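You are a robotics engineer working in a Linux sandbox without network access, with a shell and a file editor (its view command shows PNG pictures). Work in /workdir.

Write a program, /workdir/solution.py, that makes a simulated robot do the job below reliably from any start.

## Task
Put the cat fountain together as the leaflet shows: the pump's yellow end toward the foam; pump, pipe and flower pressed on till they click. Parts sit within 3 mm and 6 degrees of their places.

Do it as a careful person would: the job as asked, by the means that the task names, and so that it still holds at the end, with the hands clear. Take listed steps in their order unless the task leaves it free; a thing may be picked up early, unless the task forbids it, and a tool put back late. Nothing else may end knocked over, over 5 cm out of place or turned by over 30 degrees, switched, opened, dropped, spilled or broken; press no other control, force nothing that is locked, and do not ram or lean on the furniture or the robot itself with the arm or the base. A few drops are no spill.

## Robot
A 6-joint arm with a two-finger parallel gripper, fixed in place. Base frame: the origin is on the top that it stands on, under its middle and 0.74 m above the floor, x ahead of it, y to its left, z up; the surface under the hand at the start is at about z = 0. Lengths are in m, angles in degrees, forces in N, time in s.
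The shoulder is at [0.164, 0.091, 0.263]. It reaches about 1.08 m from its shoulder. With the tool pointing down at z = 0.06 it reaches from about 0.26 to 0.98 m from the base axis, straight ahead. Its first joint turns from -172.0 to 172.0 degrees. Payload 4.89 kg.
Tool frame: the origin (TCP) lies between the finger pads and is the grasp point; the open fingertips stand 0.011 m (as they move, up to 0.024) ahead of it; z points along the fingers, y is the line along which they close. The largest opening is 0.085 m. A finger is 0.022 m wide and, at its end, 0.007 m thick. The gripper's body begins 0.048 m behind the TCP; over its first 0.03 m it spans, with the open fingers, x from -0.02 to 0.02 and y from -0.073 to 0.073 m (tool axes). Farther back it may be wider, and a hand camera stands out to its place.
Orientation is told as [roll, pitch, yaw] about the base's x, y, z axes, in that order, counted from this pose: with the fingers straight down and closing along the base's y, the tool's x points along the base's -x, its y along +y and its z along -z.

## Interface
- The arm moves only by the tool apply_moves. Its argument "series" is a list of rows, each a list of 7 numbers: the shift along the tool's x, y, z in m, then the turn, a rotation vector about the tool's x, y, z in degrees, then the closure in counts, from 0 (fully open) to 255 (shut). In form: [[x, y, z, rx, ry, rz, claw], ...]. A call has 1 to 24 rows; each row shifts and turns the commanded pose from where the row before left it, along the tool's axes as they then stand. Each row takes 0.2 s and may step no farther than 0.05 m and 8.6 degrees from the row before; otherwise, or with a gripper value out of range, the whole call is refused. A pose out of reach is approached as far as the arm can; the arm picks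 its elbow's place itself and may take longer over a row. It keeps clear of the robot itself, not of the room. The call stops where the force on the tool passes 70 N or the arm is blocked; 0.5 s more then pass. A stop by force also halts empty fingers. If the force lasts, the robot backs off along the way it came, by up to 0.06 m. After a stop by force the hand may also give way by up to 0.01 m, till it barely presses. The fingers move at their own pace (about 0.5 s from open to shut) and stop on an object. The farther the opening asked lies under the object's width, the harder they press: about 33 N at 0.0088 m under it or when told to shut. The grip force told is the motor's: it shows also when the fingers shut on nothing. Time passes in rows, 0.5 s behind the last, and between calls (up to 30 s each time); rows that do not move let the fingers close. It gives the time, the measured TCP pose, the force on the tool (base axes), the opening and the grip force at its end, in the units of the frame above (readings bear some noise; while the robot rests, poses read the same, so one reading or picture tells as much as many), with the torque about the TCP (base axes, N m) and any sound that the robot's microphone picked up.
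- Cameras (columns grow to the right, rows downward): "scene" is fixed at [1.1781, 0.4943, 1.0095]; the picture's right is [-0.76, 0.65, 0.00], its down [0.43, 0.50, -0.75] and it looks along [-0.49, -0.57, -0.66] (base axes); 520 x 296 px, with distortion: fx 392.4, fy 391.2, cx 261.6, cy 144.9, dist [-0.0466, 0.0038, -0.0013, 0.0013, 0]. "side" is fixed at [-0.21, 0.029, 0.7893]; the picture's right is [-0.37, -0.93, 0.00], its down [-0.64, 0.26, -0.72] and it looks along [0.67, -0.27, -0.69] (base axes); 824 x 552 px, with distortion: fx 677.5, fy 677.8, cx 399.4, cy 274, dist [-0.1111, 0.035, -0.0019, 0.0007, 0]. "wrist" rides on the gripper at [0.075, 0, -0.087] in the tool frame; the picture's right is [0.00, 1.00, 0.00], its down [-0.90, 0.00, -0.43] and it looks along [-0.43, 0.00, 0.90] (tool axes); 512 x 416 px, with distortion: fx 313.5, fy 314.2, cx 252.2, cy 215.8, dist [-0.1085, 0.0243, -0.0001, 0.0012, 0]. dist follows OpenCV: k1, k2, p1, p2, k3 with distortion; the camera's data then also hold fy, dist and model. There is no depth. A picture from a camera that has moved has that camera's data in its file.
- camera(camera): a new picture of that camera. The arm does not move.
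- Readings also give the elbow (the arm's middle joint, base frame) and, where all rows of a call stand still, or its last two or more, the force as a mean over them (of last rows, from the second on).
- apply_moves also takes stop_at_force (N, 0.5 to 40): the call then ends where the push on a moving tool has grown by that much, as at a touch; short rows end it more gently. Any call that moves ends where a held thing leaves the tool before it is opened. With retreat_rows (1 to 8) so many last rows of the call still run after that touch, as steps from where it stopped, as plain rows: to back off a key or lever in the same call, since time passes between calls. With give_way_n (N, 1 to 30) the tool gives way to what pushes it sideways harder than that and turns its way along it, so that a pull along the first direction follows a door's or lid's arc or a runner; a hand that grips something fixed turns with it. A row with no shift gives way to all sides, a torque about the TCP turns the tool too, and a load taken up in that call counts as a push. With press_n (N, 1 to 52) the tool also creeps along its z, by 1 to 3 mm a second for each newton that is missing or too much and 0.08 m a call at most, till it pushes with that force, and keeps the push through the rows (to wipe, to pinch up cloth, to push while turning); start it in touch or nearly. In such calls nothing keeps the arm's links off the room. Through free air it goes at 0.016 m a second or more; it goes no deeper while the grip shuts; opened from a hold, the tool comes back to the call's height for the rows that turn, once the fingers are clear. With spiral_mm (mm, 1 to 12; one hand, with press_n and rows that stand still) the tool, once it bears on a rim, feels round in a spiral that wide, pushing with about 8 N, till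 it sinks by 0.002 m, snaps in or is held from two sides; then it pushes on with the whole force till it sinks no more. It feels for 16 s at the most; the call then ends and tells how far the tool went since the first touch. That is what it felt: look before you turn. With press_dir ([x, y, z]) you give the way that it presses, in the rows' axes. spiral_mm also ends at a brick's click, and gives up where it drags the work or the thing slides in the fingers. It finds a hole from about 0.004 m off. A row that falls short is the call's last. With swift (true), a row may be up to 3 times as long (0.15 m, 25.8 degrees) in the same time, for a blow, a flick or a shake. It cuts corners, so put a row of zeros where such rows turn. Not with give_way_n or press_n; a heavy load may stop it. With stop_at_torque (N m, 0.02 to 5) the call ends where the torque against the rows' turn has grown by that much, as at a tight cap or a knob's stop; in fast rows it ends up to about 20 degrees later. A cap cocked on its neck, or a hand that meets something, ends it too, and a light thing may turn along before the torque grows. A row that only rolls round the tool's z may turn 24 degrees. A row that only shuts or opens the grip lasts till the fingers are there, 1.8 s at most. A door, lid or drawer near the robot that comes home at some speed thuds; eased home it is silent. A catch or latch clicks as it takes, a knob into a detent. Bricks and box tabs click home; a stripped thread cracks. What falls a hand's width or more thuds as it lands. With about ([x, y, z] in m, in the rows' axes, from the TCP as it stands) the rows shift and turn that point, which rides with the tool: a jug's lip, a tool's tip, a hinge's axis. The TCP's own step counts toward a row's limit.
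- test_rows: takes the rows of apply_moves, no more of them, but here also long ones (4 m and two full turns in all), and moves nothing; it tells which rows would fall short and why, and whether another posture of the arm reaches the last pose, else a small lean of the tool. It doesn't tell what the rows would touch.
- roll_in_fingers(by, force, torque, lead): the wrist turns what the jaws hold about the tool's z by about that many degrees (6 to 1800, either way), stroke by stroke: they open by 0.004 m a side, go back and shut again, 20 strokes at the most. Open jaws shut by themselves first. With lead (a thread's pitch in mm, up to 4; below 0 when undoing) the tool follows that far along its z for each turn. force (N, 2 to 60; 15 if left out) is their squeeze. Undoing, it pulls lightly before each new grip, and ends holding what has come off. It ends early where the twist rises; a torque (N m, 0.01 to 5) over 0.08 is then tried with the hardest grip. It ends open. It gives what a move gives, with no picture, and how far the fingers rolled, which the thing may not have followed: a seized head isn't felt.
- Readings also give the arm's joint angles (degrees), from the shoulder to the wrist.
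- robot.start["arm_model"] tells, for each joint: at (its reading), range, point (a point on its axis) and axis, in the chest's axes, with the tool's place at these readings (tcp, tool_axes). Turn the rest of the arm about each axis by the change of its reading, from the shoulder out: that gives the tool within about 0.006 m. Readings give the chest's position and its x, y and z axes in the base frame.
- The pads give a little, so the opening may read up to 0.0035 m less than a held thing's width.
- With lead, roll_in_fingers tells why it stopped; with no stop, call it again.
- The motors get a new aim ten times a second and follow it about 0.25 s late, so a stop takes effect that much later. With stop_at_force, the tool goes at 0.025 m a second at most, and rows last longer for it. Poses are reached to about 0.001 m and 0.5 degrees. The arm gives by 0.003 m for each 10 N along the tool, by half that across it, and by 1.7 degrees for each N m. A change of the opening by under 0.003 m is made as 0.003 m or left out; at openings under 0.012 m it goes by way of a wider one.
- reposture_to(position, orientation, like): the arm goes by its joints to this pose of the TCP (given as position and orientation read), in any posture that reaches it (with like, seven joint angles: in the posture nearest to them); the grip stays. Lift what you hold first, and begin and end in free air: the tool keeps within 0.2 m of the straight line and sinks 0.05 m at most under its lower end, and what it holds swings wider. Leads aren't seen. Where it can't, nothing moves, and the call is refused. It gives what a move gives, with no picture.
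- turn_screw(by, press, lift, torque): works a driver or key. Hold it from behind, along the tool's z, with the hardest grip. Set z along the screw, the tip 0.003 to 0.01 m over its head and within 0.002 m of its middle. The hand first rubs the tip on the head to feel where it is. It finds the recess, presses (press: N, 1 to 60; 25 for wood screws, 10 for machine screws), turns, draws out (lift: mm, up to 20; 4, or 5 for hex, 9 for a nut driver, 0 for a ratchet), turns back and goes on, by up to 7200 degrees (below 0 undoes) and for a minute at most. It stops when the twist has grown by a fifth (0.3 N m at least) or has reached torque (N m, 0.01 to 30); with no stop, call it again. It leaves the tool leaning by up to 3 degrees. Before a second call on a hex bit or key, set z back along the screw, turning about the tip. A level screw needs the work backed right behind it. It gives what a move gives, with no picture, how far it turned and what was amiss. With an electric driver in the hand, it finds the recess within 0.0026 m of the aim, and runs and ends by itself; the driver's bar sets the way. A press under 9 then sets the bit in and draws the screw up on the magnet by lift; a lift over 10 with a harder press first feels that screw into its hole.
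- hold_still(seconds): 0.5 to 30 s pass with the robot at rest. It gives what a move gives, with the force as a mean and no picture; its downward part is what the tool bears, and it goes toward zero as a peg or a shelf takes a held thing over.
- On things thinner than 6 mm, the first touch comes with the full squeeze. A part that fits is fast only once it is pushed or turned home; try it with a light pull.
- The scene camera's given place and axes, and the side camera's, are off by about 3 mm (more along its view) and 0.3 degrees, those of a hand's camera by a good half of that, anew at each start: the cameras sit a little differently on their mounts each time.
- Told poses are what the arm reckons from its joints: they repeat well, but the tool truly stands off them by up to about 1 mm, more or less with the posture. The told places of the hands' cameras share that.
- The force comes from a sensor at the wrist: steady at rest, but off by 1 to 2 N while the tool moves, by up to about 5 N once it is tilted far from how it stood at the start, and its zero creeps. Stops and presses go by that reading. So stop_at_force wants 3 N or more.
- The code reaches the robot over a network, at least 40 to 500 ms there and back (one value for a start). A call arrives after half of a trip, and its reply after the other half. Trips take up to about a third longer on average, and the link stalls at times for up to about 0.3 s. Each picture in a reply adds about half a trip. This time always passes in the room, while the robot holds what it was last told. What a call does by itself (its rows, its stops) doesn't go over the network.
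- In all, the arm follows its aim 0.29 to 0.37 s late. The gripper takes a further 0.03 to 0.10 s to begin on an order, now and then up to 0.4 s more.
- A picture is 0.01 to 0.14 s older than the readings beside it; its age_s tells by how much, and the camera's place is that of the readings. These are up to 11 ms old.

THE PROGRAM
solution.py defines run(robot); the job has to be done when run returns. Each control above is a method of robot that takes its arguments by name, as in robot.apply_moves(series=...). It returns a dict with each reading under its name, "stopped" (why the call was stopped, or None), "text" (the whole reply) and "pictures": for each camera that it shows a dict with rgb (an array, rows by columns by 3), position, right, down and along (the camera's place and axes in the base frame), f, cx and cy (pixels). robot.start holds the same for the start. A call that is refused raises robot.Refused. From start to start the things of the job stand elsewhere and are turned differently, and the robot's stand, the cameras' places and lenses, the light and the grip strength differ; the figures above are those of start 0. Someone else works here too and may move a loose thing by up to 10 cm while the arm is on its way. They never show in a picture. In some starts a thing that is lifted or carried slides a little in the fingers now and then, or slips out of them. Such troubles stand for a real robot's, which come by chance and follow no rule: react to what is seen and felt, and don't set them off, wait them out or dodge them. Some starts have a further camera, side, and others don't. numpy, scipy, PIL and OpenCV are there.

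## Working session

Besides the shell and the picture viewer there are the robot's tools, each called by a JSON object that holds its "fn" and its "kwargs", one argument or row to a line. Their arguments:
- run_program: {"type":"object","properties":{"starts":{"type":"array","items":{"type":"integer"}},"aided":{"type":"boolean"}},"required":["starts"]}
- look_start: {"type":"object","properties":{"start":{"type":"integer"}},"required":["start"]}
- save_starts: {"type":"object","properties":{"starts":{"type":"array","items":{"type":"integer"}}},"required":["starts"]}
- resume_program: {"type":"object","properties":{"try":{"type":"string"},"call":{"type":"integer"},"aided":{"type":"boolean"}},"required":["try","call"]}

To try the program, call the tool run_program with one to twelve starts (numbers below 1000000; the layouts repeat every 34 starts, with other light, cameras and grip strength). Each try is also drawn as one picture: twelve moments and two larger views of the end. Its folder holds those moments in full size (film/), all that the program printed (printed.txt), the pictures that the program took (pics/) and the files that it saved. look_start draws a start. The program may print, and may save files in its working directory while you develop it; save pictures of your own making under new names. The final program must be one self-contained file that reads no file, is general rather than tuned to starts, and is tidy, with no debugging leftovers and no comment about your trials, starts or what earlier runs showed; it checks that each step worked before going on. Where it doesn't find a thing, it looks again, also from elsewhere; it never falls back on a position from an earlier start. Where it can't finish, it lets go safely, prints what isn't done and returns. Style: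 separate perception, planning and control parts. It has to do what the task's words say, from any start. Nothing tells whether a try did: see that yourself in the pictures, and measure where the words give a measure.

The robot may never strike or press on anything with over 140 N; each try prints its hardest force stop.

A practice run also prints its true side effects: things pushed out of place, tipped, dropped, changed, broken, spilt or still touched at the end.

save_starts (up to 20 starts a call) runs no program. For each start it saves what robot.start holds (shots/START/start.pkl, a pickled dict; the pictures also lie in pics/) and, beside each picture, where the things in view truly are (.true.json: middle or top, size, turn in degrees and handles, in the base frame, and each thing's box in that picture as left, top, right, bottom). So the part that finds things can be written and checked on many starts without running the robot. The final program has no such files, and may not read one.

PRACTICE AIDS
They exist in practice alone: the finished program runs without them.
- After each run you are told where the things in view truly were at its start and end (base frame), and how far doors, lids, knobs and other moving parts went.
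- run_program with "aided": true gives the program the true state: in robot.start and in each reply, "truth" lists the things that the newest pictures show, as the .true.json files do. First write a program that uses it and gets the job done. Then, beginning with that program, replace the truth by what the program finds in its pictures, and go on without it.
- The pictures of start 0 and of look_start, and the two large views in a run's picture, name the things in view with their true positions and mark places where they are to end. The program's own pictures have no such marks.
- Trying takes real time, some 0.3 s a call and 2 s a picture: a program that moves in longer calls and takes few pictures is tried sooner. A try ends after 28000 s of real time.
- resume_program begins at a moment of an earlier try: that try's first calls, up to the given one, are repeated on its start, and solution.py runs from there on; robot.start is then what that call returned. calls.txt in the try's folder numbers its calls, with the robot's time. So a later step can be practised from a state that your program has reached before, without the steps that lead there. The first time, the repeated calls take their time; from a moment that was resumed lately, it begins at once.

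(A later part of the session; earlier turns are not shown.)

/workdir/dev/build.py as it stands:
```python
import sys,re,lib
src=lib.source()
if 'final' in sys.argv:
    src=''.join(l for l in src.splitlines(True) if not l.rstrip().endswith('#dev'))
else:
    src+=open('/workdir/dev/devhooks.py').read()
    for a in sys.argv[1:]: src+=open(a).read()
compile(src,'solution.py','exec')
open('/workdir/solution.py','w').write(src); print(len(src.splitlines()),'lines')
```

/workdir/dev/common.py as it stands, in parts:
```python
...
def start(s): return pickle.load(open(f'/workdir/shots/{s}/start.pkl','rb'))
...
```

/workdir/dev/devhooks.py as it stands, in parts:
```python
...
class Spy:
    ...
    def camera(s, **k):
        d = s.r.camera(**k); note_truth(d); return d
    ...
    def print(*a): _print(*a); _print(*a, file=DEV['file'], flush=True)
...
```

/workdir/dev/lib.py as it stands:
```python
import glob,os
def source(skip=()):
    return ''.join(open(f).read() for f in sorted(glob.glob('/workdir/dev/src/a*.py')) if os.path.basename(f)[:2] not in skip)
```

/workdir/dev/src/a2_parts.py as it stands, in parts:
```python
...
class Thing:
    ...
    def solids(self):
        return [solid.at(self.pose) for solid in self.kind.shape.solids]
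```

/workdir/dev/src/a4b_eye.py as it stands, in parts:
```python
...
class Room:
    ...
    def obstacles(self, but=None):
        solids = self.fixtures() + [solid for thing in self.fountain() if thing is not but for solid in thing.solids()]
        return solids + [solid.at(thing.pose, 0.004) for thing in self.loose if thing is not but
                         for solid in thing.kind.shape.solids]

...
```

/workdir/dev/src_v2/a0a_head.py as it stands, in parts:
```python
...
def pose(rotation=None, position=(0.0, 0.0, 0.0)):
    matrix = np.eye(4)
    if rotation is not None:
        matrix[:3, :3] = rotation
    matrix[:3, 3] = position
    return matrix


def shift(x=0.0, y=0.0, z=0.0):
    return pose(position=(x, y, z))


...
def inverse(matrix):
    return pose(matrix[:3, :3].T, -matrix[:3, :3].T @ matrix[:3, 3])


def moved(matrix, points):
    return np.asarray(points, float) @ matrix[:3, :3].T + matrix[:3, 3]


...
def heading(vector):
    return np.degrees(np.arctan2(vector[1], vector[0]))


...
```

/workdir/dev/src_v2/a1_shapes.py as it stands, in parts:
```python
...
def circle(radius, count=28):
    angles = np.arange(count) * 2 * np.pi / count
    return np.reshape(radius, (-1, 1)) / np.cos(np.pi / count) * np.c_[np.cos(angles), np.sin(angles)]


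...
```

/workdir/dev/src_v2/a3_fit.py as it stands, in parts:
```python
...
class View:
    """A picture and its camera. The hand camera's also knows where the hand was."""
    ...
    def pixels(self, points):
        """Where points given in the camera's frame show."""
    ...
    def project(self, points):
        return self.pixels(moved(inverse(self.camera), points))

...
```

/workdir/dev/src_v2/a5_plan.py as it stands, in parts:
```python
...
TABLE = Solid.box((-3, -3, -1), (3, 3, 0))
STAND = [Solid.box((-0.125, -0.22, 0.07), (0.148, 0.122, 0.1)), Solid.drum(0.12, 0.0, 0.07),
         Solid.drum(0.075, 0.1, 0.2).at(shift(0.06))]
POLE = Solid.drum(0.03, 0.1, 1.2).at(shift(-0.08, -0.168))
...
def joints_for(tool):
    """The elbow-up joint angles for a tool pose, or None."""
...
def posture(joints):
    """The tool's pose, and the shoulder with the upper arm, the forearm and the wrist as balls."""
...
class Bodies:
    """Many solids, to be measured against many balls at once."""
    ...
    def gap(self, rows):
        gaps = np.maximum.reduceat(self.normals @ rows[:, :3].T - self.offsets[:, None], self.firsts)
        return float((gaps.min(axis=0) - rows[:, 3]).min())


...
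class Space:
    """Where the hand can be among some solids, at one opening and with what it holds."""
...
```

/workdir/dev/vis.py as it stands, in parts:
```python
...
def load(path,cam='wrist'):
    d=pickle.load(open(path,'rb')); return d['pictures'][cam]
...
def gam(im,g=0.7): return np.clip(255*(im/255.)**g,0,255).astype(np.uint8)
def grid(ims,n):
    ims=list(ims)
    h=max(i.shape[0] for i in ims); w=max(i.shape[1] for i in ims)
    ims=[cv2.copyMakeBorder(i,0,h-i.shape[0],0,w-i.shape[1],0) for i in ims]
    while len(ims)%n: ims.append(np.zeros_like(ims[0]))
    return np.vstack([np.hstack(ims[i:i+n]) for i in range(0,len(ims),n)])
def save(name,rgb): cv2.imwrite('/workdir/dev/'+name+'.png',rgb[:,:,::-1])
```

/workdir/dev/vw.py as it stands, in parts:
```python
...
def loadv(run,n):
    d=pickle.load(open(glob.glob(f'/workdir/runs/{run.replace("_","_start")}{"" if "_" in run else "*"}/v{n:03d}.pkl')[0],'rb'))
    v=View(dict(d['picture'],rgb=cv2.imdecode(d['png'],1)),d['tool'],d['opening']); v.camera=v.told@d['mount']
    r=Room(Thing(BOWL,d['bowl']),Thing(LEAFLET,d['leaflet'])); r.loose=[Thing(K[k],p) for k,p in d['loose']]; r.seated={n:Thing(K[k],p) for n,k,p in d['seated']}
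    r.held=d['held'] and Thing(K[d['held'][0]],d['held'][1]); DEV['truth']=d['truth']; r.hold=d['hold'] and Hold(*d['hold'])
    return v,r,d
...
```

View /workdir/runs/015_start47/film.png

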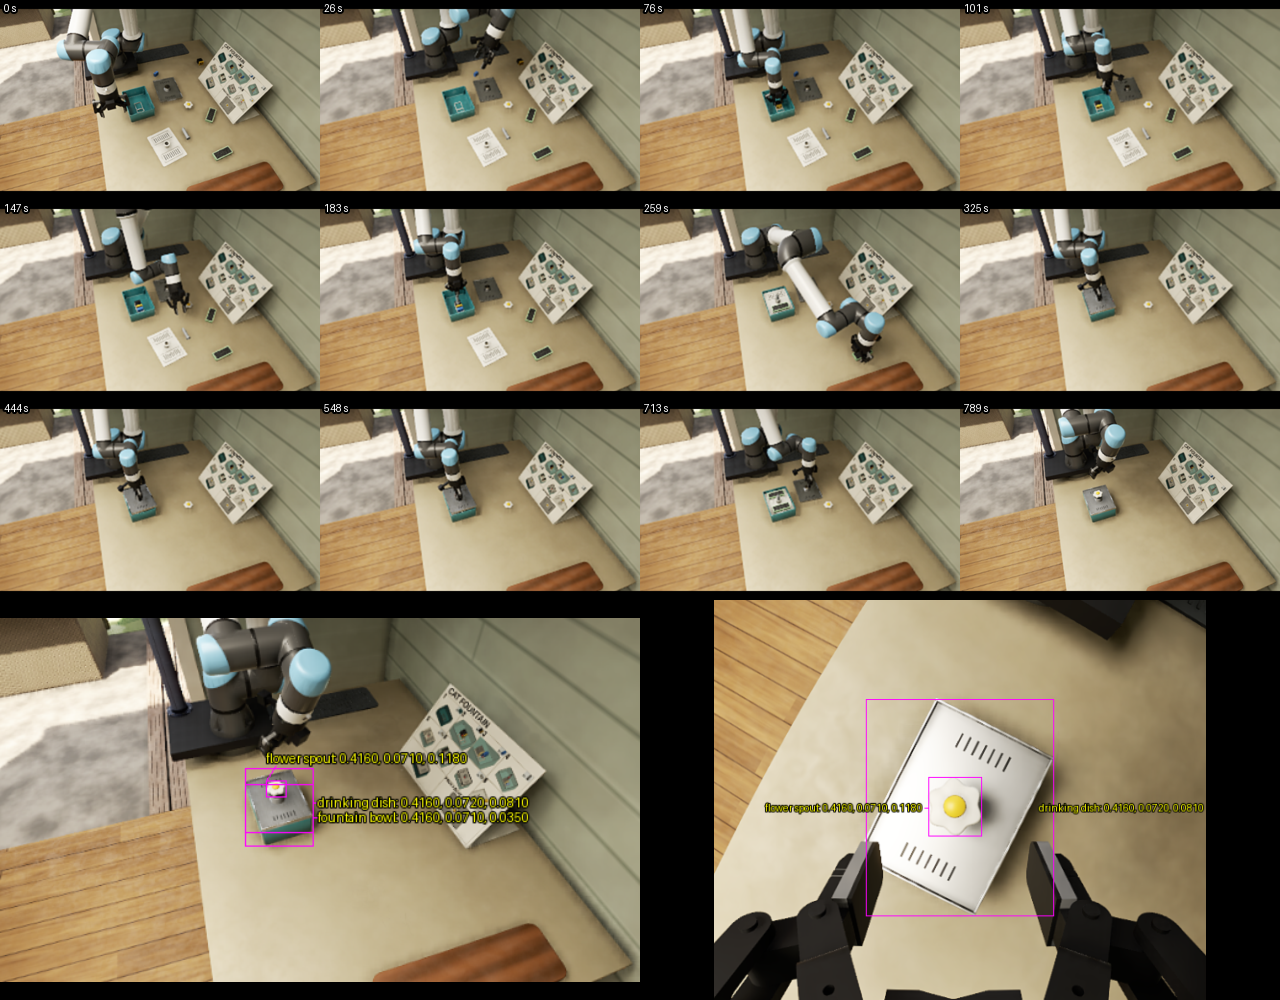

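```bash
cd /workdir/dev && cat vw.py devhooks.py; cat src/a4a_find.py; ls ../runs/015_start47 | head -20; ls ../runs/015_start47/film
```

```text
import lib,sys,glob,pickle; exec(lib.source()); exec(open('/workdir/dev/devhooks.py').read())
from vis import gam,grid,save
K={k.name:k for k in (BOWL,PUMP,FOAM,PIPE,HOLDER,FILTER,DISH,FLOWER,LEAFLET)}
def loadv(run,n):
    d=pickle.load(open(glob.glob(f'/workdir/runs/{run.replace("_","_start")}{"" if "_" in run else "*"}/v{n:03d}.pkl')[0],'rb'))
    v=View(dict(d['picture'],rgb=cv2.imdecode(d['png'],1)),d['tool'],d['opening']); v.camera=v.told@d['mount']
    r=Room(Thing(BOWL,d['bowl']),Thing(LEAFLET,d['leaflet'])); r.loose=[Thing(K[k],p) for k,p in d['loose']]; r.seated={n:Thing(K[k],p) for n,k,p in d['seated']}
    r.held=d['held'] and Thing(K[d['held'][0]],d['held'][1]); DEV['truth']=d['truth']; r.hold=d['hold'] and Hold(*d['hold'])
    return v,r,d
def overlay(v,r,things,f=1.5,box=None,g=0.7):
    im=cv2.resize(gam(v.rgb,g),None,fx=f,fy=f,interpolation=cv2.INTER_CUBIC)
    for t in things:
        place=inverse(v.camera)@t.pose; i,p=t.kind.shape.visible(place,v.blockers(r.screens(t)))
        for u in v.pixels(moved(place,p)):
            if np.abs(u).max()<2000: cv2.circle(im,tuple(np.rint(((u+0.5)*f-0.5)*8).astype(int)),7,(255,0,0) if t is not r.held else (255,0,255),-1,cv2.LINE_AA,3)
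    if box: im=im[int(box[1]*f):int(box[3]*f),int(box[0]*f):int(box[2]*f)]
    return np.ascontiguousarray(im)
if __name__=='__main__':
    ims=[]; f=float(sys.argv[2])
    for n in map(int,sys.argv[3:]):
        v,r,d=loadv(sys.argv[1],n); im=overlay(v,r,r.fountain()+r.loose+([r.held] if r.held else []),f)
        cv2.putText(im,f"{n} {d['label']}",(5,18),0,.6,(255,255,0),2); ims.append(im)
    save('a',grid(ims,max(1,int(1600/(512*f)))))


# ---- dev hooks
import pickle, time
np.set_printoptions(suppress=True, precision=2, linewidth=200)
NAMES={'fountain bowl':'bowl','fountain pump':'pump','foam strainer':'foam','riser pipe':'pipe','filter holder':'holder','carbon filter':'filter','drinking dish':'dish','flower spout':'flower'}
DEV = dict(truth={}, n=0, t=0.0)
def log(*a):
    _print(f"[{DEV['t']:.0f}]", *[round(float(x), 2) if isinstance(x, (float, np.floating)) else x for x in a], flush=True, file=DEV.get('file'))
import builtins; _print = builtins.print
def note_truth(reply):
    T = reply.get('truth') or []
    T = T.get('things', []) if isinstance(T, dict) else T
    for t in T:
        if t.get('name') in NAMES:
            L = DEV['truth'].setdefault(NAMES[t['name']], [])
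            L.insert(0, t); del L[(6 if t['name'] == 'carbon filter' else 1):]
def log_reply(arm, reply):
    DEV['t'] = reply.get('time_s', 0.0); note_truth(reply)
    known = ('time_s', 'position', 'orientation', 'contact_force', 'ft_torque', 'grip_width', 'finger_force', 'joint', 'elbow', 'chest', 'mean force', 'truth')
    extra = [l for l in reply.get('text', '').split('\n') if l.strip() and not l.startswith(known)]
    if extra and DEV['t']: log('   >', ' / '.join(extra)[:420].replace("the commanded pose now lies on the row's line, as far along as the tool got", ''))
def off_truth(kind, where):
    L = DEV['truth'].get(kind.name)
    if not L: return None
    c = moved(where, (0, 0, {'pipe': .0375}.get(kind.name, 0.0)))
    t = min(L, key=lambda t: np.linalg.norm(c[:2] - t['centre'][:2]))
    yaw = heading(where[:2, 2] if abs(where[2, 2]) < .5 else where[:2, 0])
    return '%.1f,%.1f,%.0f' % (*((c[:2] - t['centre'][:2]) * 1e3), wrap(yaw - t['yaw'], 360 if abs(where[2, 2]) < .5 else kind.period))
def log_view(job, picture, view):
    import sys; label = sys._getframe(2).f_code.co_name + "<" + sys._getframe(3).f_code.co_name
    DEV['n'] += 1; r = job.room or Room(Thing(BOWL, shift(9)), Thing(LEAFLET, shift(9)))
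    pickle.dump(dict(picture={k: v for k, v in picture.items() if k != 'rgb'}, png=cv2.imencode('.png', picture['rgb'])[1], tool=view.tool, opening=view.opening, mount=job.mount_error, label=label,
        bowl=r.bowl.pose, leaflet=r.leaflet.pose, loose=[(t.kind.name, t.pose) for t in r.loose], seated=[(n, t.kind.name, t.pose) for n, t in r.seated.items()],
        held=r.held and (r.held.kind.name, r.held.pose), hold=r.hold and tuple(r.hold), truth={k: list(v) for k, v in DEV['truth'].items()}), open('v%03d.pkl' % DEV['n'], 'wb'))
    log('view', DEV['n'], label)
class Spy:
    def __init__(s, robot): s.r = robot
    def __getattr__(s, name): return getattr(s.r, name)
    def camera(s, **k):
        d = s.r.camera(**k); note_truth(d); return d
_run = run
def run(robot):
    global print
    DEV['file'] = open('log.txt', 'w')
    def print(*a): _print(*a); _print(*a, file=DEV['file'], flush=True)
    _run(Spy(robot))
# ======================================================================================
# Perception: finding things
# ======================================================================================

Found = namedtuple("Found", "pose score")
LYING = (0.005, 0.005, 0.0004, 0.2, 0.2, 6.0)


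def colour_match(means):
    return np.prod([0.2 + 0.8 * mean for mean in means], axis=0)


def colours_seen(view, shape, where, solids=()):
    """How well the picture has the shape's colours at this pose, from 0.2 or less up to 1."""
    means, blockers = [], view.blockers(solids)
    if shape.turned:
        where = where @ turn(Z, heading(-(inverse(where) @ view.camera)[:2, 3]))
    for colour, spots in shape.patches(where):
        points = moved(inverse(view.camera) @ where, spots)
        pixels = view.pixels(points)
        shows = view.contains(pixels) & ~np.any([solid.hides(points) for solid in blockers] or [False], axis=0)
        means.append(lookup(view.colours[colour], pixels[None, shows]).mean() if shows.any() else 0.6)
    return float(colour_match(means))


def refit(view, shape, guess, sigma, solids=(), pivot=None, reach=12.0, slack=1.0):
    """The pose near the guess that fits the picture; sigma is told along and about the pivot's axes."""
    pivot = pose(position=guess[:3, 3]) if pivot is None else pivot
    before, after = inverse(view.camera) @ pivot, inverse(pivot) @ guess
    sight = Sight(view, shape, lambda x: before @ nudge(x) @ after, view.blockers(solids))
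    fit = fit_edges([sight], sigma, reach, slack)
    return Found(pivot @ nudge(fit.x) @ after, fit.score)


def share_seen(view, shape, where, solids=()):
    """How much of a shape's outline at this pose is in the picture and not hidden."""
    place = inverse(view.camera) @ where
    points = shape.visible(place, view.blockers(solids))[1]
    return view.contains(view.pixels(moved(place, points))).sum() / max(1, len(shape.visible(place)[0]))


def recognise(view, shape, guess, sigma, solids=(), pivot=None, reach=12.0):
    """As refit, but the score also counts the colours, and how much of the shape shows."""
    where, score = refit(view, shape, guess, sigma, solids, pivot, reach, 1.5 if shape.turned else 1.0)
    share = min(1.0, share_seen(view, shape, where, solids) / 0.6)
    return Found(where, score * share * colours_seen(view, shape, where, solids))


class Overhead:
    """A picture redrawn on level planes as if seen from above, to slide the shapes over."""

    DIRECTIONS, UNSEEN = 8, 0.3

    def __init__(self, view, centre, half_width, cell, solids=()):
        self.view, self.cell, self.solids, self.layers = view, cell, solids, {}
        steps = np.arange(-half_width, half_width, 4 * cell)
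        points = np.stack(np.meshgrid(centre[0] + steps, centre[1] + steps, [0.02]), axis=-1).reshape(-1, 3)
        seen = moved(inverse(view.camera), points)
        shows = view.contains(view.pixels(seen)) & (seen[:, 2] > 0)
        low, high = (points[shows].min(axis=0), points[shows].max(axis=0)) if shows.any() else (points[0], points[0])
        self.xs, self.ys = (np.arange(low[axis], high[axis] + 2 * cell, cell) for axis in (0, 1))
        columns, rows = np.meshgrid(*(np.arange(0.0, size, 4) + 1.5 for size in view.size))
        rays = np.stack([columns, rows], axis=-1).reshape(-1, 1, 2)
        lens = np.array([[view.focal[0], 0, view.centre[0]], [0, view.focal[1], view.centre[1]], [0, 0, 1]])
        rays = np.c_[cv2.undistortPoints(rays, lens, view.lens)[:, 0], np.ones(len(rays))]
        rays *= (view.camera[2, 3] / np.maximum(-rays @ view.camera[2, :3], 0.05))[:, None]
        hidden = np.any([solid.hides(rays) for solid in view.blockers(solids)] or [np.zeros(len(rays))], axis=0)
        self.open = cv2.resize(1 - hidden.reshape(rows.shape).astype(np.float32), tuple(map(int, view.size)))

    def layer(self, z):
        """Maps of the edges by direction, and of the colours, on the plane nearest to this height."""
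        level = round(z / (2 * self.cell))
        if level not in self.layers:
            points = np.stack(np.meshgrid(self.xs, self.ys, [level * 2 * self.cell]), axis=-1)[:, :, 0]
            pixels = self.view.project(points)
            shows = (self.view.contains(pixels, 3) & (lookup(self.open, pixels) > 0.9)).astype(np.float32)
            image = cv2.GaussianBlur(lookup(self.view.vivid, pixels), (0, 0), 0.8)
            gx, gy = (cv2.Sobel(image, cv2.CV_32F, dx, 1 - dx, scale=0.125) for dx in (1, 0))
            xx, xy, yy = ((a * b).mean(axis=2) for a, b in ((gx, gx), (gx, gy), (gy, gy)))
            edges = []
            for angle in np.arange(self.DIRECTIONS) * 2 * np.pi / self.DIRECTIONS:
                normal = (xx + yy) / 2 - float(np.cos(angle)) * (xx - yy) / 2 - float(np.sin(angle)) * xy
                steep = np.maximum(0, np.sqrt(np.maximum(0, 5 * normal - 4 * (xx + yy))) - self.view.grain)
                edges.append(cv2.GaussianBlur(steep / (steep + 2.0 + 2 * self.view.grain), (0, 0), 0.9))
            edges = [edge - 0.5 * across for edge, across in zip(edges, np.roll(edges, self.DIRECTIONS // 2, axis=0))]
            colours = [lookup(colour, pixels) for colour in self.view.colours]
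            self.layers[level] = [shows * (chart - self.UNSEEN / 2) for chart in edges + colours]
        return self.layers[level]

    def _mean(self, points, charts):
        """For every cell, the mean of the charts at these offsets from it."""
        total = np.zeros((len(self.ys), len(self.xs)), np.float32)
        height, width = total.shape
        for (x, y, z), chart in zip(points, charts):
            dx, dy = round(x / self.cell), round(y / self.cell)
            if abs(dx) < width and abs(dy) < height:
                total[max(0, -dy):height - max(0, dy), max(0, -dx):width - max(0, dx)] += \
                    self.layer(z)[chart][max(0, dy):height + min(0, dy), max(0, dx):width + min(0, dx)]
        return total / len(points) + self.UNSEEN / 2

    def candidates(self, kind, rest, count):
        """The likeliest poses of a kind that lies in this rest pose."""
        index, points = kind.shape.visible(POINTING_DOWN @ shift(z=-0.6) @ rest)
        samples = kind.shape.samples[index]
        some = np.searchsorted(np.cumsum(samples[:, 14]), (np.arange(64) + 0.5) / 64 * samples[:, 14].sum())
        radius = np.linalg.norm(moved(rest, points)[:, :2], axis=1).max()
        period = kind.period if rest[2, 2] > 0.99 else 360
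        yaws = np.linspace(0, period, int(period / np.clip(np.degrees(2.5 * self.cell / radius), 3, 12)), False)
        scores = []
        for yaw in yaws:
            place = turn(Z, yaw) @ rest
            along = samples[some, 3:6] @ place[:3, :3].T
            charts = np.rint(heading(along.T) / 180 * self.DIRECTIONS).astype(int) % self.DIRECTIONS
            colours = [self._mean(moved(place, spots), [self.DIRECTIONS + colour] * len(spots))
                       for colour, spots in kind.shape.patches(rest)]
            scores.append(self._mean(moved(place, points[some]), charts) * colour_match(colours))
        scores = np.array(scores)
        peaks = np.argwhere((scores == ndimage.maximum_filter(scores, (5, 9, 9), mode=("wrap", "nearest", "nearest")))
                            & (scores > max(0.05, 0.5 * scores.max())))
        peaks = peaks[np.argsort(-scores[tuple(peaks.T)])[:count]]
        return [flat_pose(self.xs[x], self.ys[y], yaws[yaw]) @ rest for yaw, y, x in peaks]

    def find(self, kind, count=4, rests=None):
        """Sightings of a kind on the table, the best first."""
        found = []
        for rest in rests or kind.rests[:1]:
            for guess in self.candidates(kind, rest, count):
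                sigma = np.array(LYING) * (self.cell / 0.003, self.cell / 0.003, 1, 1, 1, 0.7)
                found.append(recognise(self.view, kind.shape, guess, sigma, self.solids, guess @ inverse(rest), 8.0))
        return sorted(found, key=lambda sighting: -sighting.score)


calls.txt
film
film.png
log.txt
pics
printed.txt
solution.py
v001.pkl
v002.pkl
v003.pkl
v004.pkl
v005.pkl
v006.pkl
v007.pkl
v008.pkl
v009.pkl
v010.pkl
v011.pkl
v012.pkl
v013.pkl
00_0s.png
01_26s.png
02_76s.png
03_101s.png
04_147s.png
05_183s.png
06_259s.png
07_325s.png
08_444s.png
09_548s.png
10_713s.png
11_789s.png
```

```bash
cd /workdir/dev && cat > t_hit.py <<'E'
from vw import *
np.set_printoptions(suppress=True,precision=3)
v,r,d=loadv('015_47',22)
print(d['label'],'leaflet',r.leaflet.pose[:3,3],heading(r.leaflet.pose[:2,0]))
tool=d['tool']
for ahead in (0,0.02,0.04):
    t=tool@shift(z=ahead); j=joints_for(t); print(j, t[:3,3], t[:3,2])
    _,near,mid,far=posture(j)
    for name,b in (('near',near),('mid',mid),('far',far)):
        L=moved(inverse(r.leaflet.pose),b[:,:3])
        print(name,[round(Bodies([s]).gap(b),3) for s in r.obstacles()[-12:]], 'leaf',round(Bodies(r.leaflet.solids()).gap(b),3),'table',round(Bodies([TABLE]).gap(b),3),'stand',Space.STAND.gap(b),'pole',Space.POLE.gap(b))
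    print(mid,far,sep='\n')
E
python3 t_hit.py; cat src/a4b_eye.py; python3 -c "
import json;d=json.load(open('/workdir/shots/13/pics/000_scene.true.json'));print(d)" 2>&1 | cut -c1-1500
```

```text
confirm<take leaflet [0.491 0.633 0.   ] 3.531332784319597
[ 15.992  48.613 121.739 214.607  99.159   9.478] [0.632 0.263 0.056] [ 0.706  0.037 -0.707]
near [0.328, 0.338, 0.321, 0.388, 0.472, 0.154, 0.221, 0.375, 0.394, 0.414, 0.384, 0.388] leaf 0.378 table 0.103 stand -0.09690000000000001 pole 0.12778888860545662
mid [0.194, 0.207, 0.206, 0.316, 0.386, 0.104, 0.131, 0.15, 0.229, 0.237, 0.18, 0.172] leaf 0.41 table 0.118 stand 0.21086025915833453 pole 0.42043812356485893
far [0.098, 0.111, 0.105, 0.148, 0.284, 0.095, 0.071, 0.128, 0.172, 0.146, 0.12, 0.124] leaf 0.291 table 0.109 stand 0.19587422628723222 pole 0.5022425141050774
[[0.367 0.088 0.544 0.06 ]
 [0.354 0.132 0.544 0.06 ]
 [0.341 0.176 0.544 0.06 ]
 [0.328 0.221 0.544 0.06 ]
 [0.367 0.088 0.544 0.04 ]
 [0.374 0.09  0.496 0.04 ]
 [0.382 0.092 0.447 0.04 ]
 [0.39  0.095 0.399 0.04 ]
 [0.398 0.097 0.351 0.04 ]
 [0.406 0.099 0.303 0.04 ]
 [0.414 0.101 0.254 0.04 ]
 [0.422 0.104 0.206 0.04 ]
 [0.43  0.106 0.158 0.04 ]]
[[0.433 0.093 0.158 0.042]
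 [0.42  0.138 0.158 0.042]
 [0.408 0.183 0.158 0.042]
 [0.395 0.228 0.158 0.042]
 [0.386 0.233 0.151 0.042]
 [0.413 0.241 0.179 0.042]
 [0.441 0.249 0.206 0.042]
 [0.468 0.256 0.234 0.042]
 [0.447 0.254 0.242 0.042]
 [0.479 0.255 0.21  0.042]
 [0.511 0.257 0.178 0.042]]
[ 15.604  51.141 119.084 214.525  98.888   9.197] [0.647 0.264 0.042] [ 0.706  0.037 -0.707]
near [0.321, 0.33, 0.313, 0.382, 0.458, 0.154, 0.219, 0.368, 0.385, 0.403, 0.375, 0.379] leaf 0.378 table 0.103 stand -0.09690000000000001 pole 0.12778888860545662
mid [0.191, 0.204, 0.203, 0.307, 0.373, 0.09, 0.135, 0.137, 0.215, 0.225, 0.168, 0.159] leaf 0.402 table 0.103 stand 0.22279736398338004 pole 0.4321856070666534
far [0.09, 0.103, 0.091, 0.138, 0.27, 0.081, 0.056, 0.114, 0.16, 0.133, 0.105, 0.109] leaf 0.284 table 0.094 stand 0.20990887494564417 pole 0.514692334250358
[[0.379 0.089 0.53  0.06 ]
 [0.366 0.133 0.53  0.06 ]
 [0.354 0.178 0.53  0.06 ]
 [0.342 0.222 0.53  0.06 ]
 [0.379 0.089 0.53  0.04 ]
 [0.387 0.091 0.481 0.04 ]
 [0.395 0.093 0.433 0.04 ]
 [0.403 0.096 0.385 0.04 ]
 [0.411 0.098 0.337 0.04 ]
 [0.419 0.1   0.288 0.04 ]
 [0.427 0.102 0.24  0.04 ]
 [0.435 0.105 0.192 0.04 ]
 [0.443 0.107 0.143 0.04 ]]
[[0.446 0.094 0.143 0.042]
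 [0.434 0.139 0.143 0.042]
 [0.421 0.184 0.143 0.042]
 [0.409 0.229 0.143 0.042]
 [0.4   0.234 0.136 0.042]
 [0.427 0.242 0.164 0.042]
 [0.455 0.249 0.192 0.042]
 [0.483 0.257 0.22  0.042]
 [0.462 0.254 0.227 0.042]
 [0.493 0.256 0.196 0.042]
 [0.525 0.258 0.164 0.042]]
[ 15.237  53.611 116.345 214.296  98.632   8.931] [0.661 0.265 0.028] [ 0.706  0.037 -0.707]
near [0.314, 0.323, 0.306, 0.376, 0.443, 0.154, 0.217, 0.36, 0.376, 0.392, 0.365, 0.369] leaf 0.377 table 0.103 stand -0.09690000000000001 pole 0.12778888860545662
mid [0.188, 0.201, 0.2, 0.297, 0.359, 0.076, 0.143, 0.124, 0.202, 0.212, 0.155, 0.147] leaf 0.395 table 0.089 stand 0.2304881410922978 pole 0.4430184221873284
far [0.082, 0.094, 0.077, 0.128, 0.256, 0.067, 0.042, 0.1, 0.149, 0.119, 0.09, 0.094] leaf 0.277 table 0.08 stand 0.2239502191007884 pole 0.5271930456331642
[[0.39  0.09  0.515 0.06 ]
 [0.378 0.134 0.515 0.06 ]
 [0.366 0.179 0.515 0.06 ]
 [0.354 0.223 0.515 0.06 ]
 [0.39  0.09  0.515 0.04 ]
 [0.398 0.092 0.467 0.04 ]
 [0.407 0.094 0.419 0.04 ]
 [0.415 0.097 0.37  0.04 ]
 [0.423 0.099 0.322 0.04 ]
 [0.431 0.101 0.274 0.04 ]
 [0.44  0.103 0.226 0.04 ]
 [0.448 0.106 0.177 0.04 ]
 [0.456 0.108 0.129 0.04 ]]
[[0.459 0.095 0.129 0.042]
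 [0.447 0.14  0.129 0.042]
 [0.435 0.185 0.129 0.042]
 [0.423 0.23  0.129 0.042]
 [0.414 0.235 0.122 0.042]
 [0.442 0.243 0.15  0.042]
 [0.469 0.25  0.178 0.042]
 [0.497 0.258 0.206 0.042]
 [0.476 0.255 0.213 0.042]
 [0.508 0.257 0.181 0.042]
 [0.539 0.259 0.15  0.042]]
# ======================================================================================
# Perception: the record of the room
# ======================================================================================

class Room:
    """What is known of the things on the table, and of the one in the hand."""

    def __init__(self, bowl, leaflet):
        self.bowl, self.leaflet = bowl, leaflet
        self.loose, self.seated = [], {}
        self.held, self.hold = None, None
        self.fallen = set()

    def rests(self, kind):
        """The ways in which a kind may lie now."""
        return kind.rests + (kind.tumbles if kind in self.fallen else [])

    def fountain(self):
        return [self.bowl] + list(self.seated.values())

    def move_fountain(self, bowl_pose):
        before, self.bowl.pose = inverse(self.bowl.pose), levelled(bowl_pose)
        for thing in self.seated.values():
            thing.pose = self.bowl.pose @ before @ thing.pose

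    def seat(self, step):
        """Where a step's part belongs: square with the bowl, and centred by the part that takes it."""
        seat = self.bowl.pose @ step.seat
        for base in STEPS:
            if base.name == step.base:
                seat[:2, 3] = (self.seated[base.name].pose @ inverse(base.seat) @ step.seat)[:2, 3]
        return seat

    def is_seat(self, step, where):
        """Whether a step's part at this pose is in its place, or only lacks the press that makes it click."""
        error = inverse(nearest_variant(step.kind, self.bowl.pose @ step.seat, where)) @ where
        points = outline_points(step.kind)
        rise = (moved(error, points) - points)[:, 2].max()
        return (np.linalg.norm(error[:2, 3]) < 0.0028 and turn_between(error, np.eye(4)) < 5
                and rise < (0.0045 if step.kind.knob else 0.0035))

    def missing(self):
        """The kinds of the parts whose places are not known."""
        kinds = [step.kind for step in STEPS if step.name not in self.seated]
        for thing in self.loose + ([self.held] if self.held else []):
            kinds.remove(thing.kind)
        return kinds

    def fixtures(self):
        """The leaflet, the wall behind it and the wall of the corner to its left."""
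        walls = Solid.box((-3, 0.08, 0), (3, 1, 3)), Solid.box((-3, -3, 0), (-0.72, 1, 3))
        return ([solid.at(self.leaflet.pose, 0.012) for solid in LEAFLET.shape.solids]
                + [wall.at(self.leaflet.pose) for wall in walls])

    def obstacles(self, but=None):
        solids = self.fixtures() + [solid for thing in self.fountain() if thing is not but for solid in thing.solids()]
        return solids + [solid.at(thing.pose, 0.004) for thing in self.loose if thing is not but
                         for solid in thing.kind.shape.solids]

    def screens(self, but=None):
        """The solids that can hide something."""
        things = [self.leaflet] + self.fountain() + self.loose + ([self.held] if self.held else [])
        return STAND + [solid for thing in things if thing is not but for solid in thing.solids()]

    def cells(self, size):
        """Points of the table in front of the leaflet, as far as the arm reaches."""
        grid = np.array(list(itertools.product(np.arange(-0.56, 0.57, size), np.arange(-0.7, 0.01, size), [0.0])))
        grid = moved(self.leaflet.pose, grid)
        radius = np.linalg.norm(grid[:, :2] - SHOULDER[:2], axis=1)
        return grid[(radius > 0.17) & (radius < 1.08)]

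    def spots(self):
        """Places to put a part down: well inside the table."""
        cells = self.cells(0.05)
        x, y, _ = moved(inverse(self.leaflet.pose), cells).T
        return cells[(np.abs(x) < 0.34) & (y > -0.61) & (y < -0.15), :2]

    def has_space_for(self, thing):
        """Whether a thing could lie there: on the table, and not where another one is."""
        x, y = (inverse(self.leaflet.pose) @ thing.pose)[:2, 3]
        points = moved(thing.pose, outline_points(thing.kind)) * (1, 1, 0) + 0.003 * Z
        others = Bodies(STAND + [solid for other in self.fountain() + self.loose for solid in other.solids()])
        return abs(x) < 0.65 and -0.8 < y < 0.08 and others.gap(np.c_[points, np.zeros(len(points))]) > -0.001

    def admit(self, sightings):
        """Records the best of these (score, thing) pairs for the parts that are missing."""
        for score, thing in sorted(sightings, key=lambda sighting: -sighting[0] / sighting[1].kind.plain):
            if score > thing.kind.plain and thing.kind in self.missing() and self.has_space_for(thing):
                self.loose.append(thing)


def find_landmarks(views):
    """The bowl and the leaflet that stands behind it, as things; None if either does not show."""
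    bowls = [found for view in views for found in Overhead(view, (0.3, 0.0), 1.0, 0.004, STAND).find(BOWL)]
    bowl = max(bowls, key=lambda found: found.score, default=Found(np.eye(4), 0.0))
    leaflet = Found(np.eye(4), 0.0)
    for view in views:
        for found in Overhead(view, bowl.pose[:2, 3], 0.9, 0.008).find(LEAFLET, 10):
            x, y = (inverse(found.pose) @ bowl.pose)[:2, 3]
            if abs(x) < 0.5 and -0.7 < y < -0.12 and inverse(found.pose)[1, 3] < -0.25 and found.score > leaflet.score:
                leaflet = found
    log("landmarks", bowl.score, leaflet.score, off_truth(BOWL, bowl.pose))  #dev
    if bowl.score < 0.22 or leaflet.score < 0.3:
        return None
    return Thing(BOWL, levelled(bowl.pose)), Thing(LEAFLET, levelled(leaflet.pose))


def calibrate(views, thing, solids):
    """The hand camera's true place on its mount, and a thing's pose, from views all round the thing."""
    def sight(view):
        return Sight(view, thing.kind.shape,
                     lambda x: inverse(view.told @ nudge(x[3:])) @ thing.pose @ flat_pose(*x[:3]), view.blockers(solids))

    fit = fit_edges([sight(view) for view in views], (0.003, 0.003, 1.5, 0.002, 0.002, 0.002, 0.2, 0.2, 0.2), 10.0)
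    return nudge(fit.x[3:]), Found(thing.pose @ flat_pose(*fit.x[:3]), fit.score)


def measure_leaflet(views, room):
    """The leaflet's pose from pictures that each show a piece of its outline."""
    def sight(view):
        return Sight(view, LEAFLET.shape, lambda x: inverse(view.camera) @ room.leaflet.pose @ flat_pose(*x),
                     view.blockers(room.screens(room.leaflet)))

    fit = fit_edges([sight(view) for view in views], (0.01, 0.01, 1.0), 24.0, 1.5)
    log("leaflet", fit.x * (1e3, 1e3, 1), fit.score, fit.count)  #dev
    return room.leaflet.pose @ flat_pose(*fit.x) if fit.score > 0.6 and fit.count > 30 else room.leaflet.pose


def spot_parts(view, room, centre):
    """Sightings of the missing parts round a point, as (score, thing) pairs."""
    overhead = Overhead(view, centre, 0.45, 0.002, room.screens())
    sightings = [(found.score, Thing(kind, found.pose)) for kind in set(room.missing())
                 for found in overhead.find(kind, 4, room.rests(kind))]
    log("spot", [(t.kind.name, round(float(s), 2), off_truth(t.kind, t.pose)) for s, t in sightings if s > 0.75 * t.kind.plain])  #dev
    return sightings


def measure_lying(view, room, thing):
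    """A loose part's pose from a close picture. Nearby fits compete, as it may have been nudged or turned."""
    kind, screens = thing.kind, room.screens(thing)
    best = recognise(view, kind.shape, thing.pose, LYING, screens)
    rests = room.rests(kind) if best.score < 0.5 or kind in room.fallen else [kind.rest_like(thing.pose)]
    for found in Overhead(view, thing.pose[:2, 3], 0.16, 0.0015, screens).find(kind, 3, rests):
        if found.score > best.score + 0.05 and distance(found.pose, thing.pose) < 0.13:
            best = Found(nearest_variant(kind, found.pose, thing.pose), found.score)
    log("lying", kind.name, best.score, off_truth(kind, best.pose), distance(best.pose, thing.pose) * 1e3)  #dev
    return best


def measure_held(view, room, expected):
    """The pose of the part in the fingers, and whether it has slid from where it is expected.

    Depth is hard to see, so each freer account has to earn its freedom by a better fit.
    """
    thing, closing = room.held, view.tool[:3, 1]
    shape = thing.kind.shape
    if thing.kind.soft:
        across = abs(closing @ expected[:3, 1]) > 0.7
        shape = foam_shape(width=view.opening) if across else foam_shape(thickness=view.opening)
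    level = unit(cross(closing, -Z))
    pads = moved(view.tool, (0.0, 0.0, tip_reach(room.hold.width) - PAD))
    pivot = pose(np.column_stack([level, closing, cross(level, closing)]), pads)
    swing = 0.03 if thing.kind.large else 0.08
    accounts = (((0.001, 0.0007, 0.0004, 0.3, 0.6, 0.6), 9.0, 0.0),      # held fast
                ((0.0007, 0.0007, 0.0004, 0.3, 4.0, 0.6), 24.0, swing),  # swung about the line of the jaws
                ((0.0007, 0.0007, 0.0004, 0.3, 0.6, 5.0), 20.0, 0.06),   # twisted about the vertical
                ((0.0007, 0.0007, 0.005, 0.4, 1.0, 4.0), 30.0, 0.07),    # sagged under its weight
                ((0.004, 0.001, 0.005, 1.5, 8.0, 4.0), 30.0, 0.15))      # pushed askew
    fits = [refit(view, shape, expected, sigma, room.screens(thing), pivot, reach, 1.6) for sigma, reach, _ in accounts]
    best = int(np.argmax([found.score - handicap for found, (*_, handicap) in zip(fits, accounts)]))
    c = inverse(pivot) @ fits[best].pose @ inverse(expected) @ pivot  #dev
    log("held", thing.kind.name, ["fast", "slid-swung", "slid-twist", "slid-sag", "slid-free"][best], c[:3, 3] * 1e3, rotation_vector(c), np.array([f.score for f in fits]))  #dev
    return fits[best], best > 0


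def measure_fountain(view, room, guess=None, sigma=(0.003, 0.003, 1.5)):
    """The bowl's pose, judged by all that is in it too; None where too little of it shows."""
    guess = room.bowl.pose if guess is None else guess
    before = inverse(view.camera) @ guess
    change = guess @ inverse(room.bowl.pose)

    def sight(thing):
        after = inverse(room.bowl.pose) @ thing.pose
        others = [solid.at(change) for other in room.fountain() if other is not thing for solid in other.solids()]
        others += room.held.solids() if room.held else []
        return Sight(view, thing.kind.shape, lambda x: before @ flat_pose(*x) @ after, view.blockers(others))

    fit = fit_edges([sight(thing) for thing in room.fountain()], (*sigma, 0.0003), 12.0)
    log("fountain", fit.x * [1e3, 1e3, 1, 1e3], fit.score, fit.count, off_truth(BOWL, guess @ flat_pose(*fit.x[:3])))  #dev
    return Found(guess @ flat_pose(*fit.x[:3]), fit.score) if fit.count >= 70 else None


def find_fountain(view, room):
    """The bowl's pose after it has been moved; None if it does not show."""
    cover = room.seated.get("dish", room.bowl)
    rest = shift(z=cover.pose[2, 3])
    overhead = Overhead(view, cover.pose[:2, 3], 0.25, 0.002, room.held.solids() if room.held else [])
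    guesses = [levelled(guess) @ turn(Z, yaw) for guess in overhead.candidates(cover.kind, rest, 3) for yaw in (0, 180)]
    found = [measure_fountain(view, room, guess) for guess in guesses if turn_between(guess, room.bowl.pose) < 90]
    return max(filter(None, found), default=None,
               key=lambda sighting: sighting.score + 0.15 * (distance(sighting.pose, room.bowl.pose) < 0.008))


def measure_flat(view, room, thing, seat):
    """The pose of a part that lies flat on its seat."""
    sigma = (0.0015, 0.0015, 0.0003, 0.1, 0.1, min(5.0, np.degrees(0.0025 / thing.kind.radius)))
    where, score = refit(view, thing.kind.shape, seat, sigma, room.screens(thing), reach=16.0, slack=1.3)
    return Found(raised(levelled(where), seat[2, 3]), score)


def measure_askew(view, room, thing):
    """The pose of a part that may lean on something."""
    middle = shift(*thing.kind.shape.samples[:, :3].mean(axis=0))
    lean = min(20.0, np.degrees(0.006 / thing.kind.radius))
    guesses = [thing.pose @ middle @ turn(axis, angle) @ inverse(middle)
               for axis, angle in ((X, 0), (X, lean), (X, -lean), (Y, lean), (Y, -lean))]
    return max((refit(view, thing.kind.shape, guess, (0.003, 0.003, 0.002, lean / 3, lean / 3, 4.0), room.screens(thing),
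                      pose(position=(guess @ middle)[:3, 3]), 16.0, 1.3) for guess in guesses),
               key=lambda found: found.score)


def nearest_variant(kind, where, near):
    return min(variants(kind, where), key=lambda variant: turn_between(variant, near))


{'time_s': 0.0, 'things': [{'name': 'fountain bowl', 'centre': [0.413, 0.066, 0.035], 'size': [0.2, 0.15, 0.07], 'yaw': 3.0, 'tilt': 0, 'foot_top_z': [0.0, 0.07], 'box': [197, 135, 254, 189]}, {'name': 'foam strainer', 'centre': [0.165, 0.252, 0.014], 'size': [0.018, 0.036, 0.028], 'yaw': 32.0, 'tilt': 0, 'foot_top_z': [0.0, 0.028], 'box': [242, 117, 250, 126]}, {'name': 'filter holder', 'centre': [0.717, 0.144, 0.015], 'size': [0.188, 0.138, 0.03], 'yaw': 11.0, 'tilt': 0, 'foot_top_z': [0.0, 0.03], 'box': [246, 190, 312, 242]}, {'name': 'carbon filter', 'centre': [0.61, 0.456, 0.008], 'size': [0.042, 0.1, 0.016], 'yaw': 48.0, 'tilt': 0, 'foot_top_z': [0.0, 0.016], 'box': [333, 159, 348, 181]}, {'name': 'carbon filter', 'centre': [0.847, 0.4, 0.008], 'size': [0.042, 0.1, 0.016], 'yaw': 7.0, 'tilt': 0, 'foot_top_z': [0.0, 0.016], 'box': [350, 206, 382, 228]}, {'name': 'drinking dish', 'centre': [0.33, 0.28, 0.017], 'size': [0.2, 0.15, 0.034], 'yaw': -3.0, 'tilt': 0, 'foot_top_z': [0.0, 0.034], 'box': [243, 123, 293, 159]}, {'name': 'fountain pump', 'centre': [0.135, 0.612, 0.02], 'size': [0.048, 0.036, 0.04], 'yaw': 0.0, 'tilt': 0, 'foot_top_z': [0.0, 0.04], 'box': [308, 95, 319, 106]}, {'name': 'riser pipe', 'centre': [0.68, 0.266, 0.011], 'size': [0.024, 0.024, 0.075], 'yaw': -177.0, 'tilt': 93, 'foot_top_z': [-0.003, 0.024], 'box': [299, 188, 314, 205]}, {'name': 'flower spout', 'centre': [0.502, 0.358, 0.014], 'size': [0.054, 0.054, 0.028], 'yaw': -143.0, 'tilt': 0, 'foot_
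```

```bash
cd /workdir/dev && awk '$2>128 && $2<142' ../runs/015_start47/calls.txt; cat mkexp.py; cat > /workdir/solution.py <<'E'
import cv2
def run(robot):
    print(robot.start['text'])
    for cam in ('scene','side','wrist'):
        try:
            p=robot.camera(camera=cam)['pictures'][cam]
            cv2.imwrite(f'x_{cam}.png',p['rgb'][:,:,::-1])
            import pickle; pickle.dump(p,open(f'x_{cam}.pkl','wb'))
        except Exception as e: print(cam,e)
E
```

```text
62 129.4 s apply_moves
63 129.4 s camera
64 131.8 s apply_moves
65 131.8 s camera
66 133.5 s apply_moves
67 133.5 s camera
68 135.2 s apply_moves
69 138.2 s apply_moves
70 139.3 s apply_moves
"""mkexp.py run:view body.py -> solution.py that restores the job's state and runs experiment(job)"""
import sys,glob,pickle,base64,subprocess
run,n=sys.argv[1].split(':')
d=pickle.load(open(glob.glob(f'/workdir/runs/{run.replace("_","_start")}/v{int(n):03d}.pkl')[0],'rb'))
for k in ('png','picture','truth'): d.pop(k)
open('exp_tail.py','w').write(f'''
import base64
STATE=pickle.loads(base64.b64decode({base64.b64encode(pickle.dumps(d))!r}))
def _run(robot):
    K={{k.name:k for k in (BOWL,PUMP,FOAM,PIPE,HOLDER,FILTER,DISH,FLOWER,LEAFLET)}}; d=STATE
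    job=Job(robot); r=job.room=job.scout.room=Room(Thing(BOWL,d['bowl']),Thing(LEAFLET,d['leaflet']))
    r.loose=[Thing(K[k],p) for k,p in d['loose']]; r.seated={{n:Thing(K[k],p,True) for n,k,p in d['seated']}}
    r.held=d['held'] and Thing(K[d['held'][0]],d['held'][1]); r.hold=d['hold'] and Hold(*d['hold'])
    job.scout.mount_error=d['mount']; job.origin=r.bowl.pose
    if r.held: job.grasp=r.hold.tool; job.arm.set_opening(0.62*r.hold.width if r.held.kind.soft else 0.0,False)
    else: job.arm.set_opening(job.arm.opening,False)
    experiment(job)
'''+open(sys.argv[2]).read())
subprocess.run(['python3','build.py','exp_tail.py'])
```

{"fn": "resume_program", "kwargs": {
  "try": "015_start47",
  "call": 69,
  "aided": true
}}

```text
start 47: the program ran to its end; ended at 138 s after 3 calls; force stops 0; side effects: none; picture: runs/016_start47/film.png
truly, at the start (base frame, m): fountain bowl middle [0.413, 0.066, 0.035], turned 3.0 degrees; foam strainer middle [0.165, 0.252, 0.014], turned 32.0 degrees; filter holder middle [0.717, 0.144, 0.015], turned 11.0 degrees; carbon filter middle [0.611, 0.456, 0.008], turned 48.0 degrees; carbon filter middle [0.848, 0.399, 0.008], turned 7.0 degrees; drinking dish middle [0.33, 0.28, 0.017], turned -3.0 degrees; fountain pump middle [0.135, 0.611, 0.02], turned 0.0 degrees; riser pipe middle [0.68, 0.265, 0.011], turned -177.0 degrees; flower spout middle [0.502, 0.358, 0.014], turned -143.0 degrees
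truly, at the end (base frame, m): fountain bowl middle [0.413, 0.066, 0.035], turned 3.0 degrees; foam strainer middle [0.452, 0.068, 0.02], turned -177.0 degrees; filter holder middle [0.717, 0.144, 0.015], turned 11.0 degrees; carbon filter middle [0.611, 0.456, 0.008], turned 48.0 degrees; carbon filter middle [0.848, 0.399, 0.008], turned 7.0 degrees; drinking dish middle [0.33, 0.28, 0.017], turned -3.0 degrees; fountain pump middle [0.413, 0.066, 0.026], turned 4.0 degrees; riser pipe middle [0.68, 0.265, 0.011], turned -177.0 degrees; flower spout middle [0.502, 0.358, 0.014], turned -143.0 degrees; long oak board middle [1.02, 0.37, 0.008], turned -1.0 degrees; leaflet middle [0.492, 0.633, 0.133], turned 3.0 degrees
time_s: 138.2
position: [0.6586, 0.2596, 0.0443]
orientation: [0.2, -45.2, 2.6]
contact_force: [-0.5, -1.3, -2.0]
ft_torque: [0.19, -0.23, 0.17]
grip_width: 0.036
finger_force: 0.1
joint angles: [14.7, 51.2, 0.0, 117.9, 213.7, 98.3, 8.6]
elbow: [0.3781, 0.0911, 0.529]
joints allow a turn about the tool's z of: [160.0, -180.0]
the forearm leant on something, up to 76 N
chest position: [-0.0, 0.0, 0.263]
chest axes: [[1.0, 0.0, 0.0], [0.0, 1.0, 0.0], [0.0, 0.0, 1.0]]
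hardest press of base, trunk or arm so far: 75 N
stops so far: 1
stopped in row 7: the arm was blocked (forearm on something outside); the commanded pose is now the measured one
```

```bash
cd /workdir/dev && python3 build.py && cat > t_hit2.py <<'E'
from vw import *
import os
np.set_printoptions(suppress=True,precision=3)
j=np.array([14.7,51.2,117.9,213.7,98.3,8.6]); t,near,mid,far=posture(j); print(t[:3,3],mid[-1],far[0])
ims=[]
for cam in ('scene','side'):
    f=f'/workdir/runs/016_start47/x_{cam}.pkl'
    if not os.path.exists(f): continue
    p=pickle.load(open(f,'rb')); v=View(p); k=5 if cam=='scene' else 3
    im=cv2.resize(gam(p['rgb'],.8),None,fx=k,fy=k,interpolation=cv2.INTER_CUBIC); raw=im.copy()
    for b in np.vstack([mid,far]):
        c=moved(inverse(v.camera),b[None,:3]); u=v.pixels(c)[0]; cv2.circle(im,tuple(np.rint((u+.5)*k).astype(int)),int(k*v.focal[0]*b[3]/c[0,2]),(255,0,0),1)
    u=((v.project(mid[-1:,:3])[0])*k).astype(int); 
    for a in (raw,im): ims.append(np.ascontiguousarray(a[max(0,u[1]-350):u[1]+350,max(0,u[0]-350):u[0]+350]))
save('a',grid(ims,2))
E
python3 t_hit2.py
```

```text
2029 lines
[0.658 0.259 0.044] [0.452 0.103 0.144 0.04 ] [0.455 0.09  0.144 0.042]
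```

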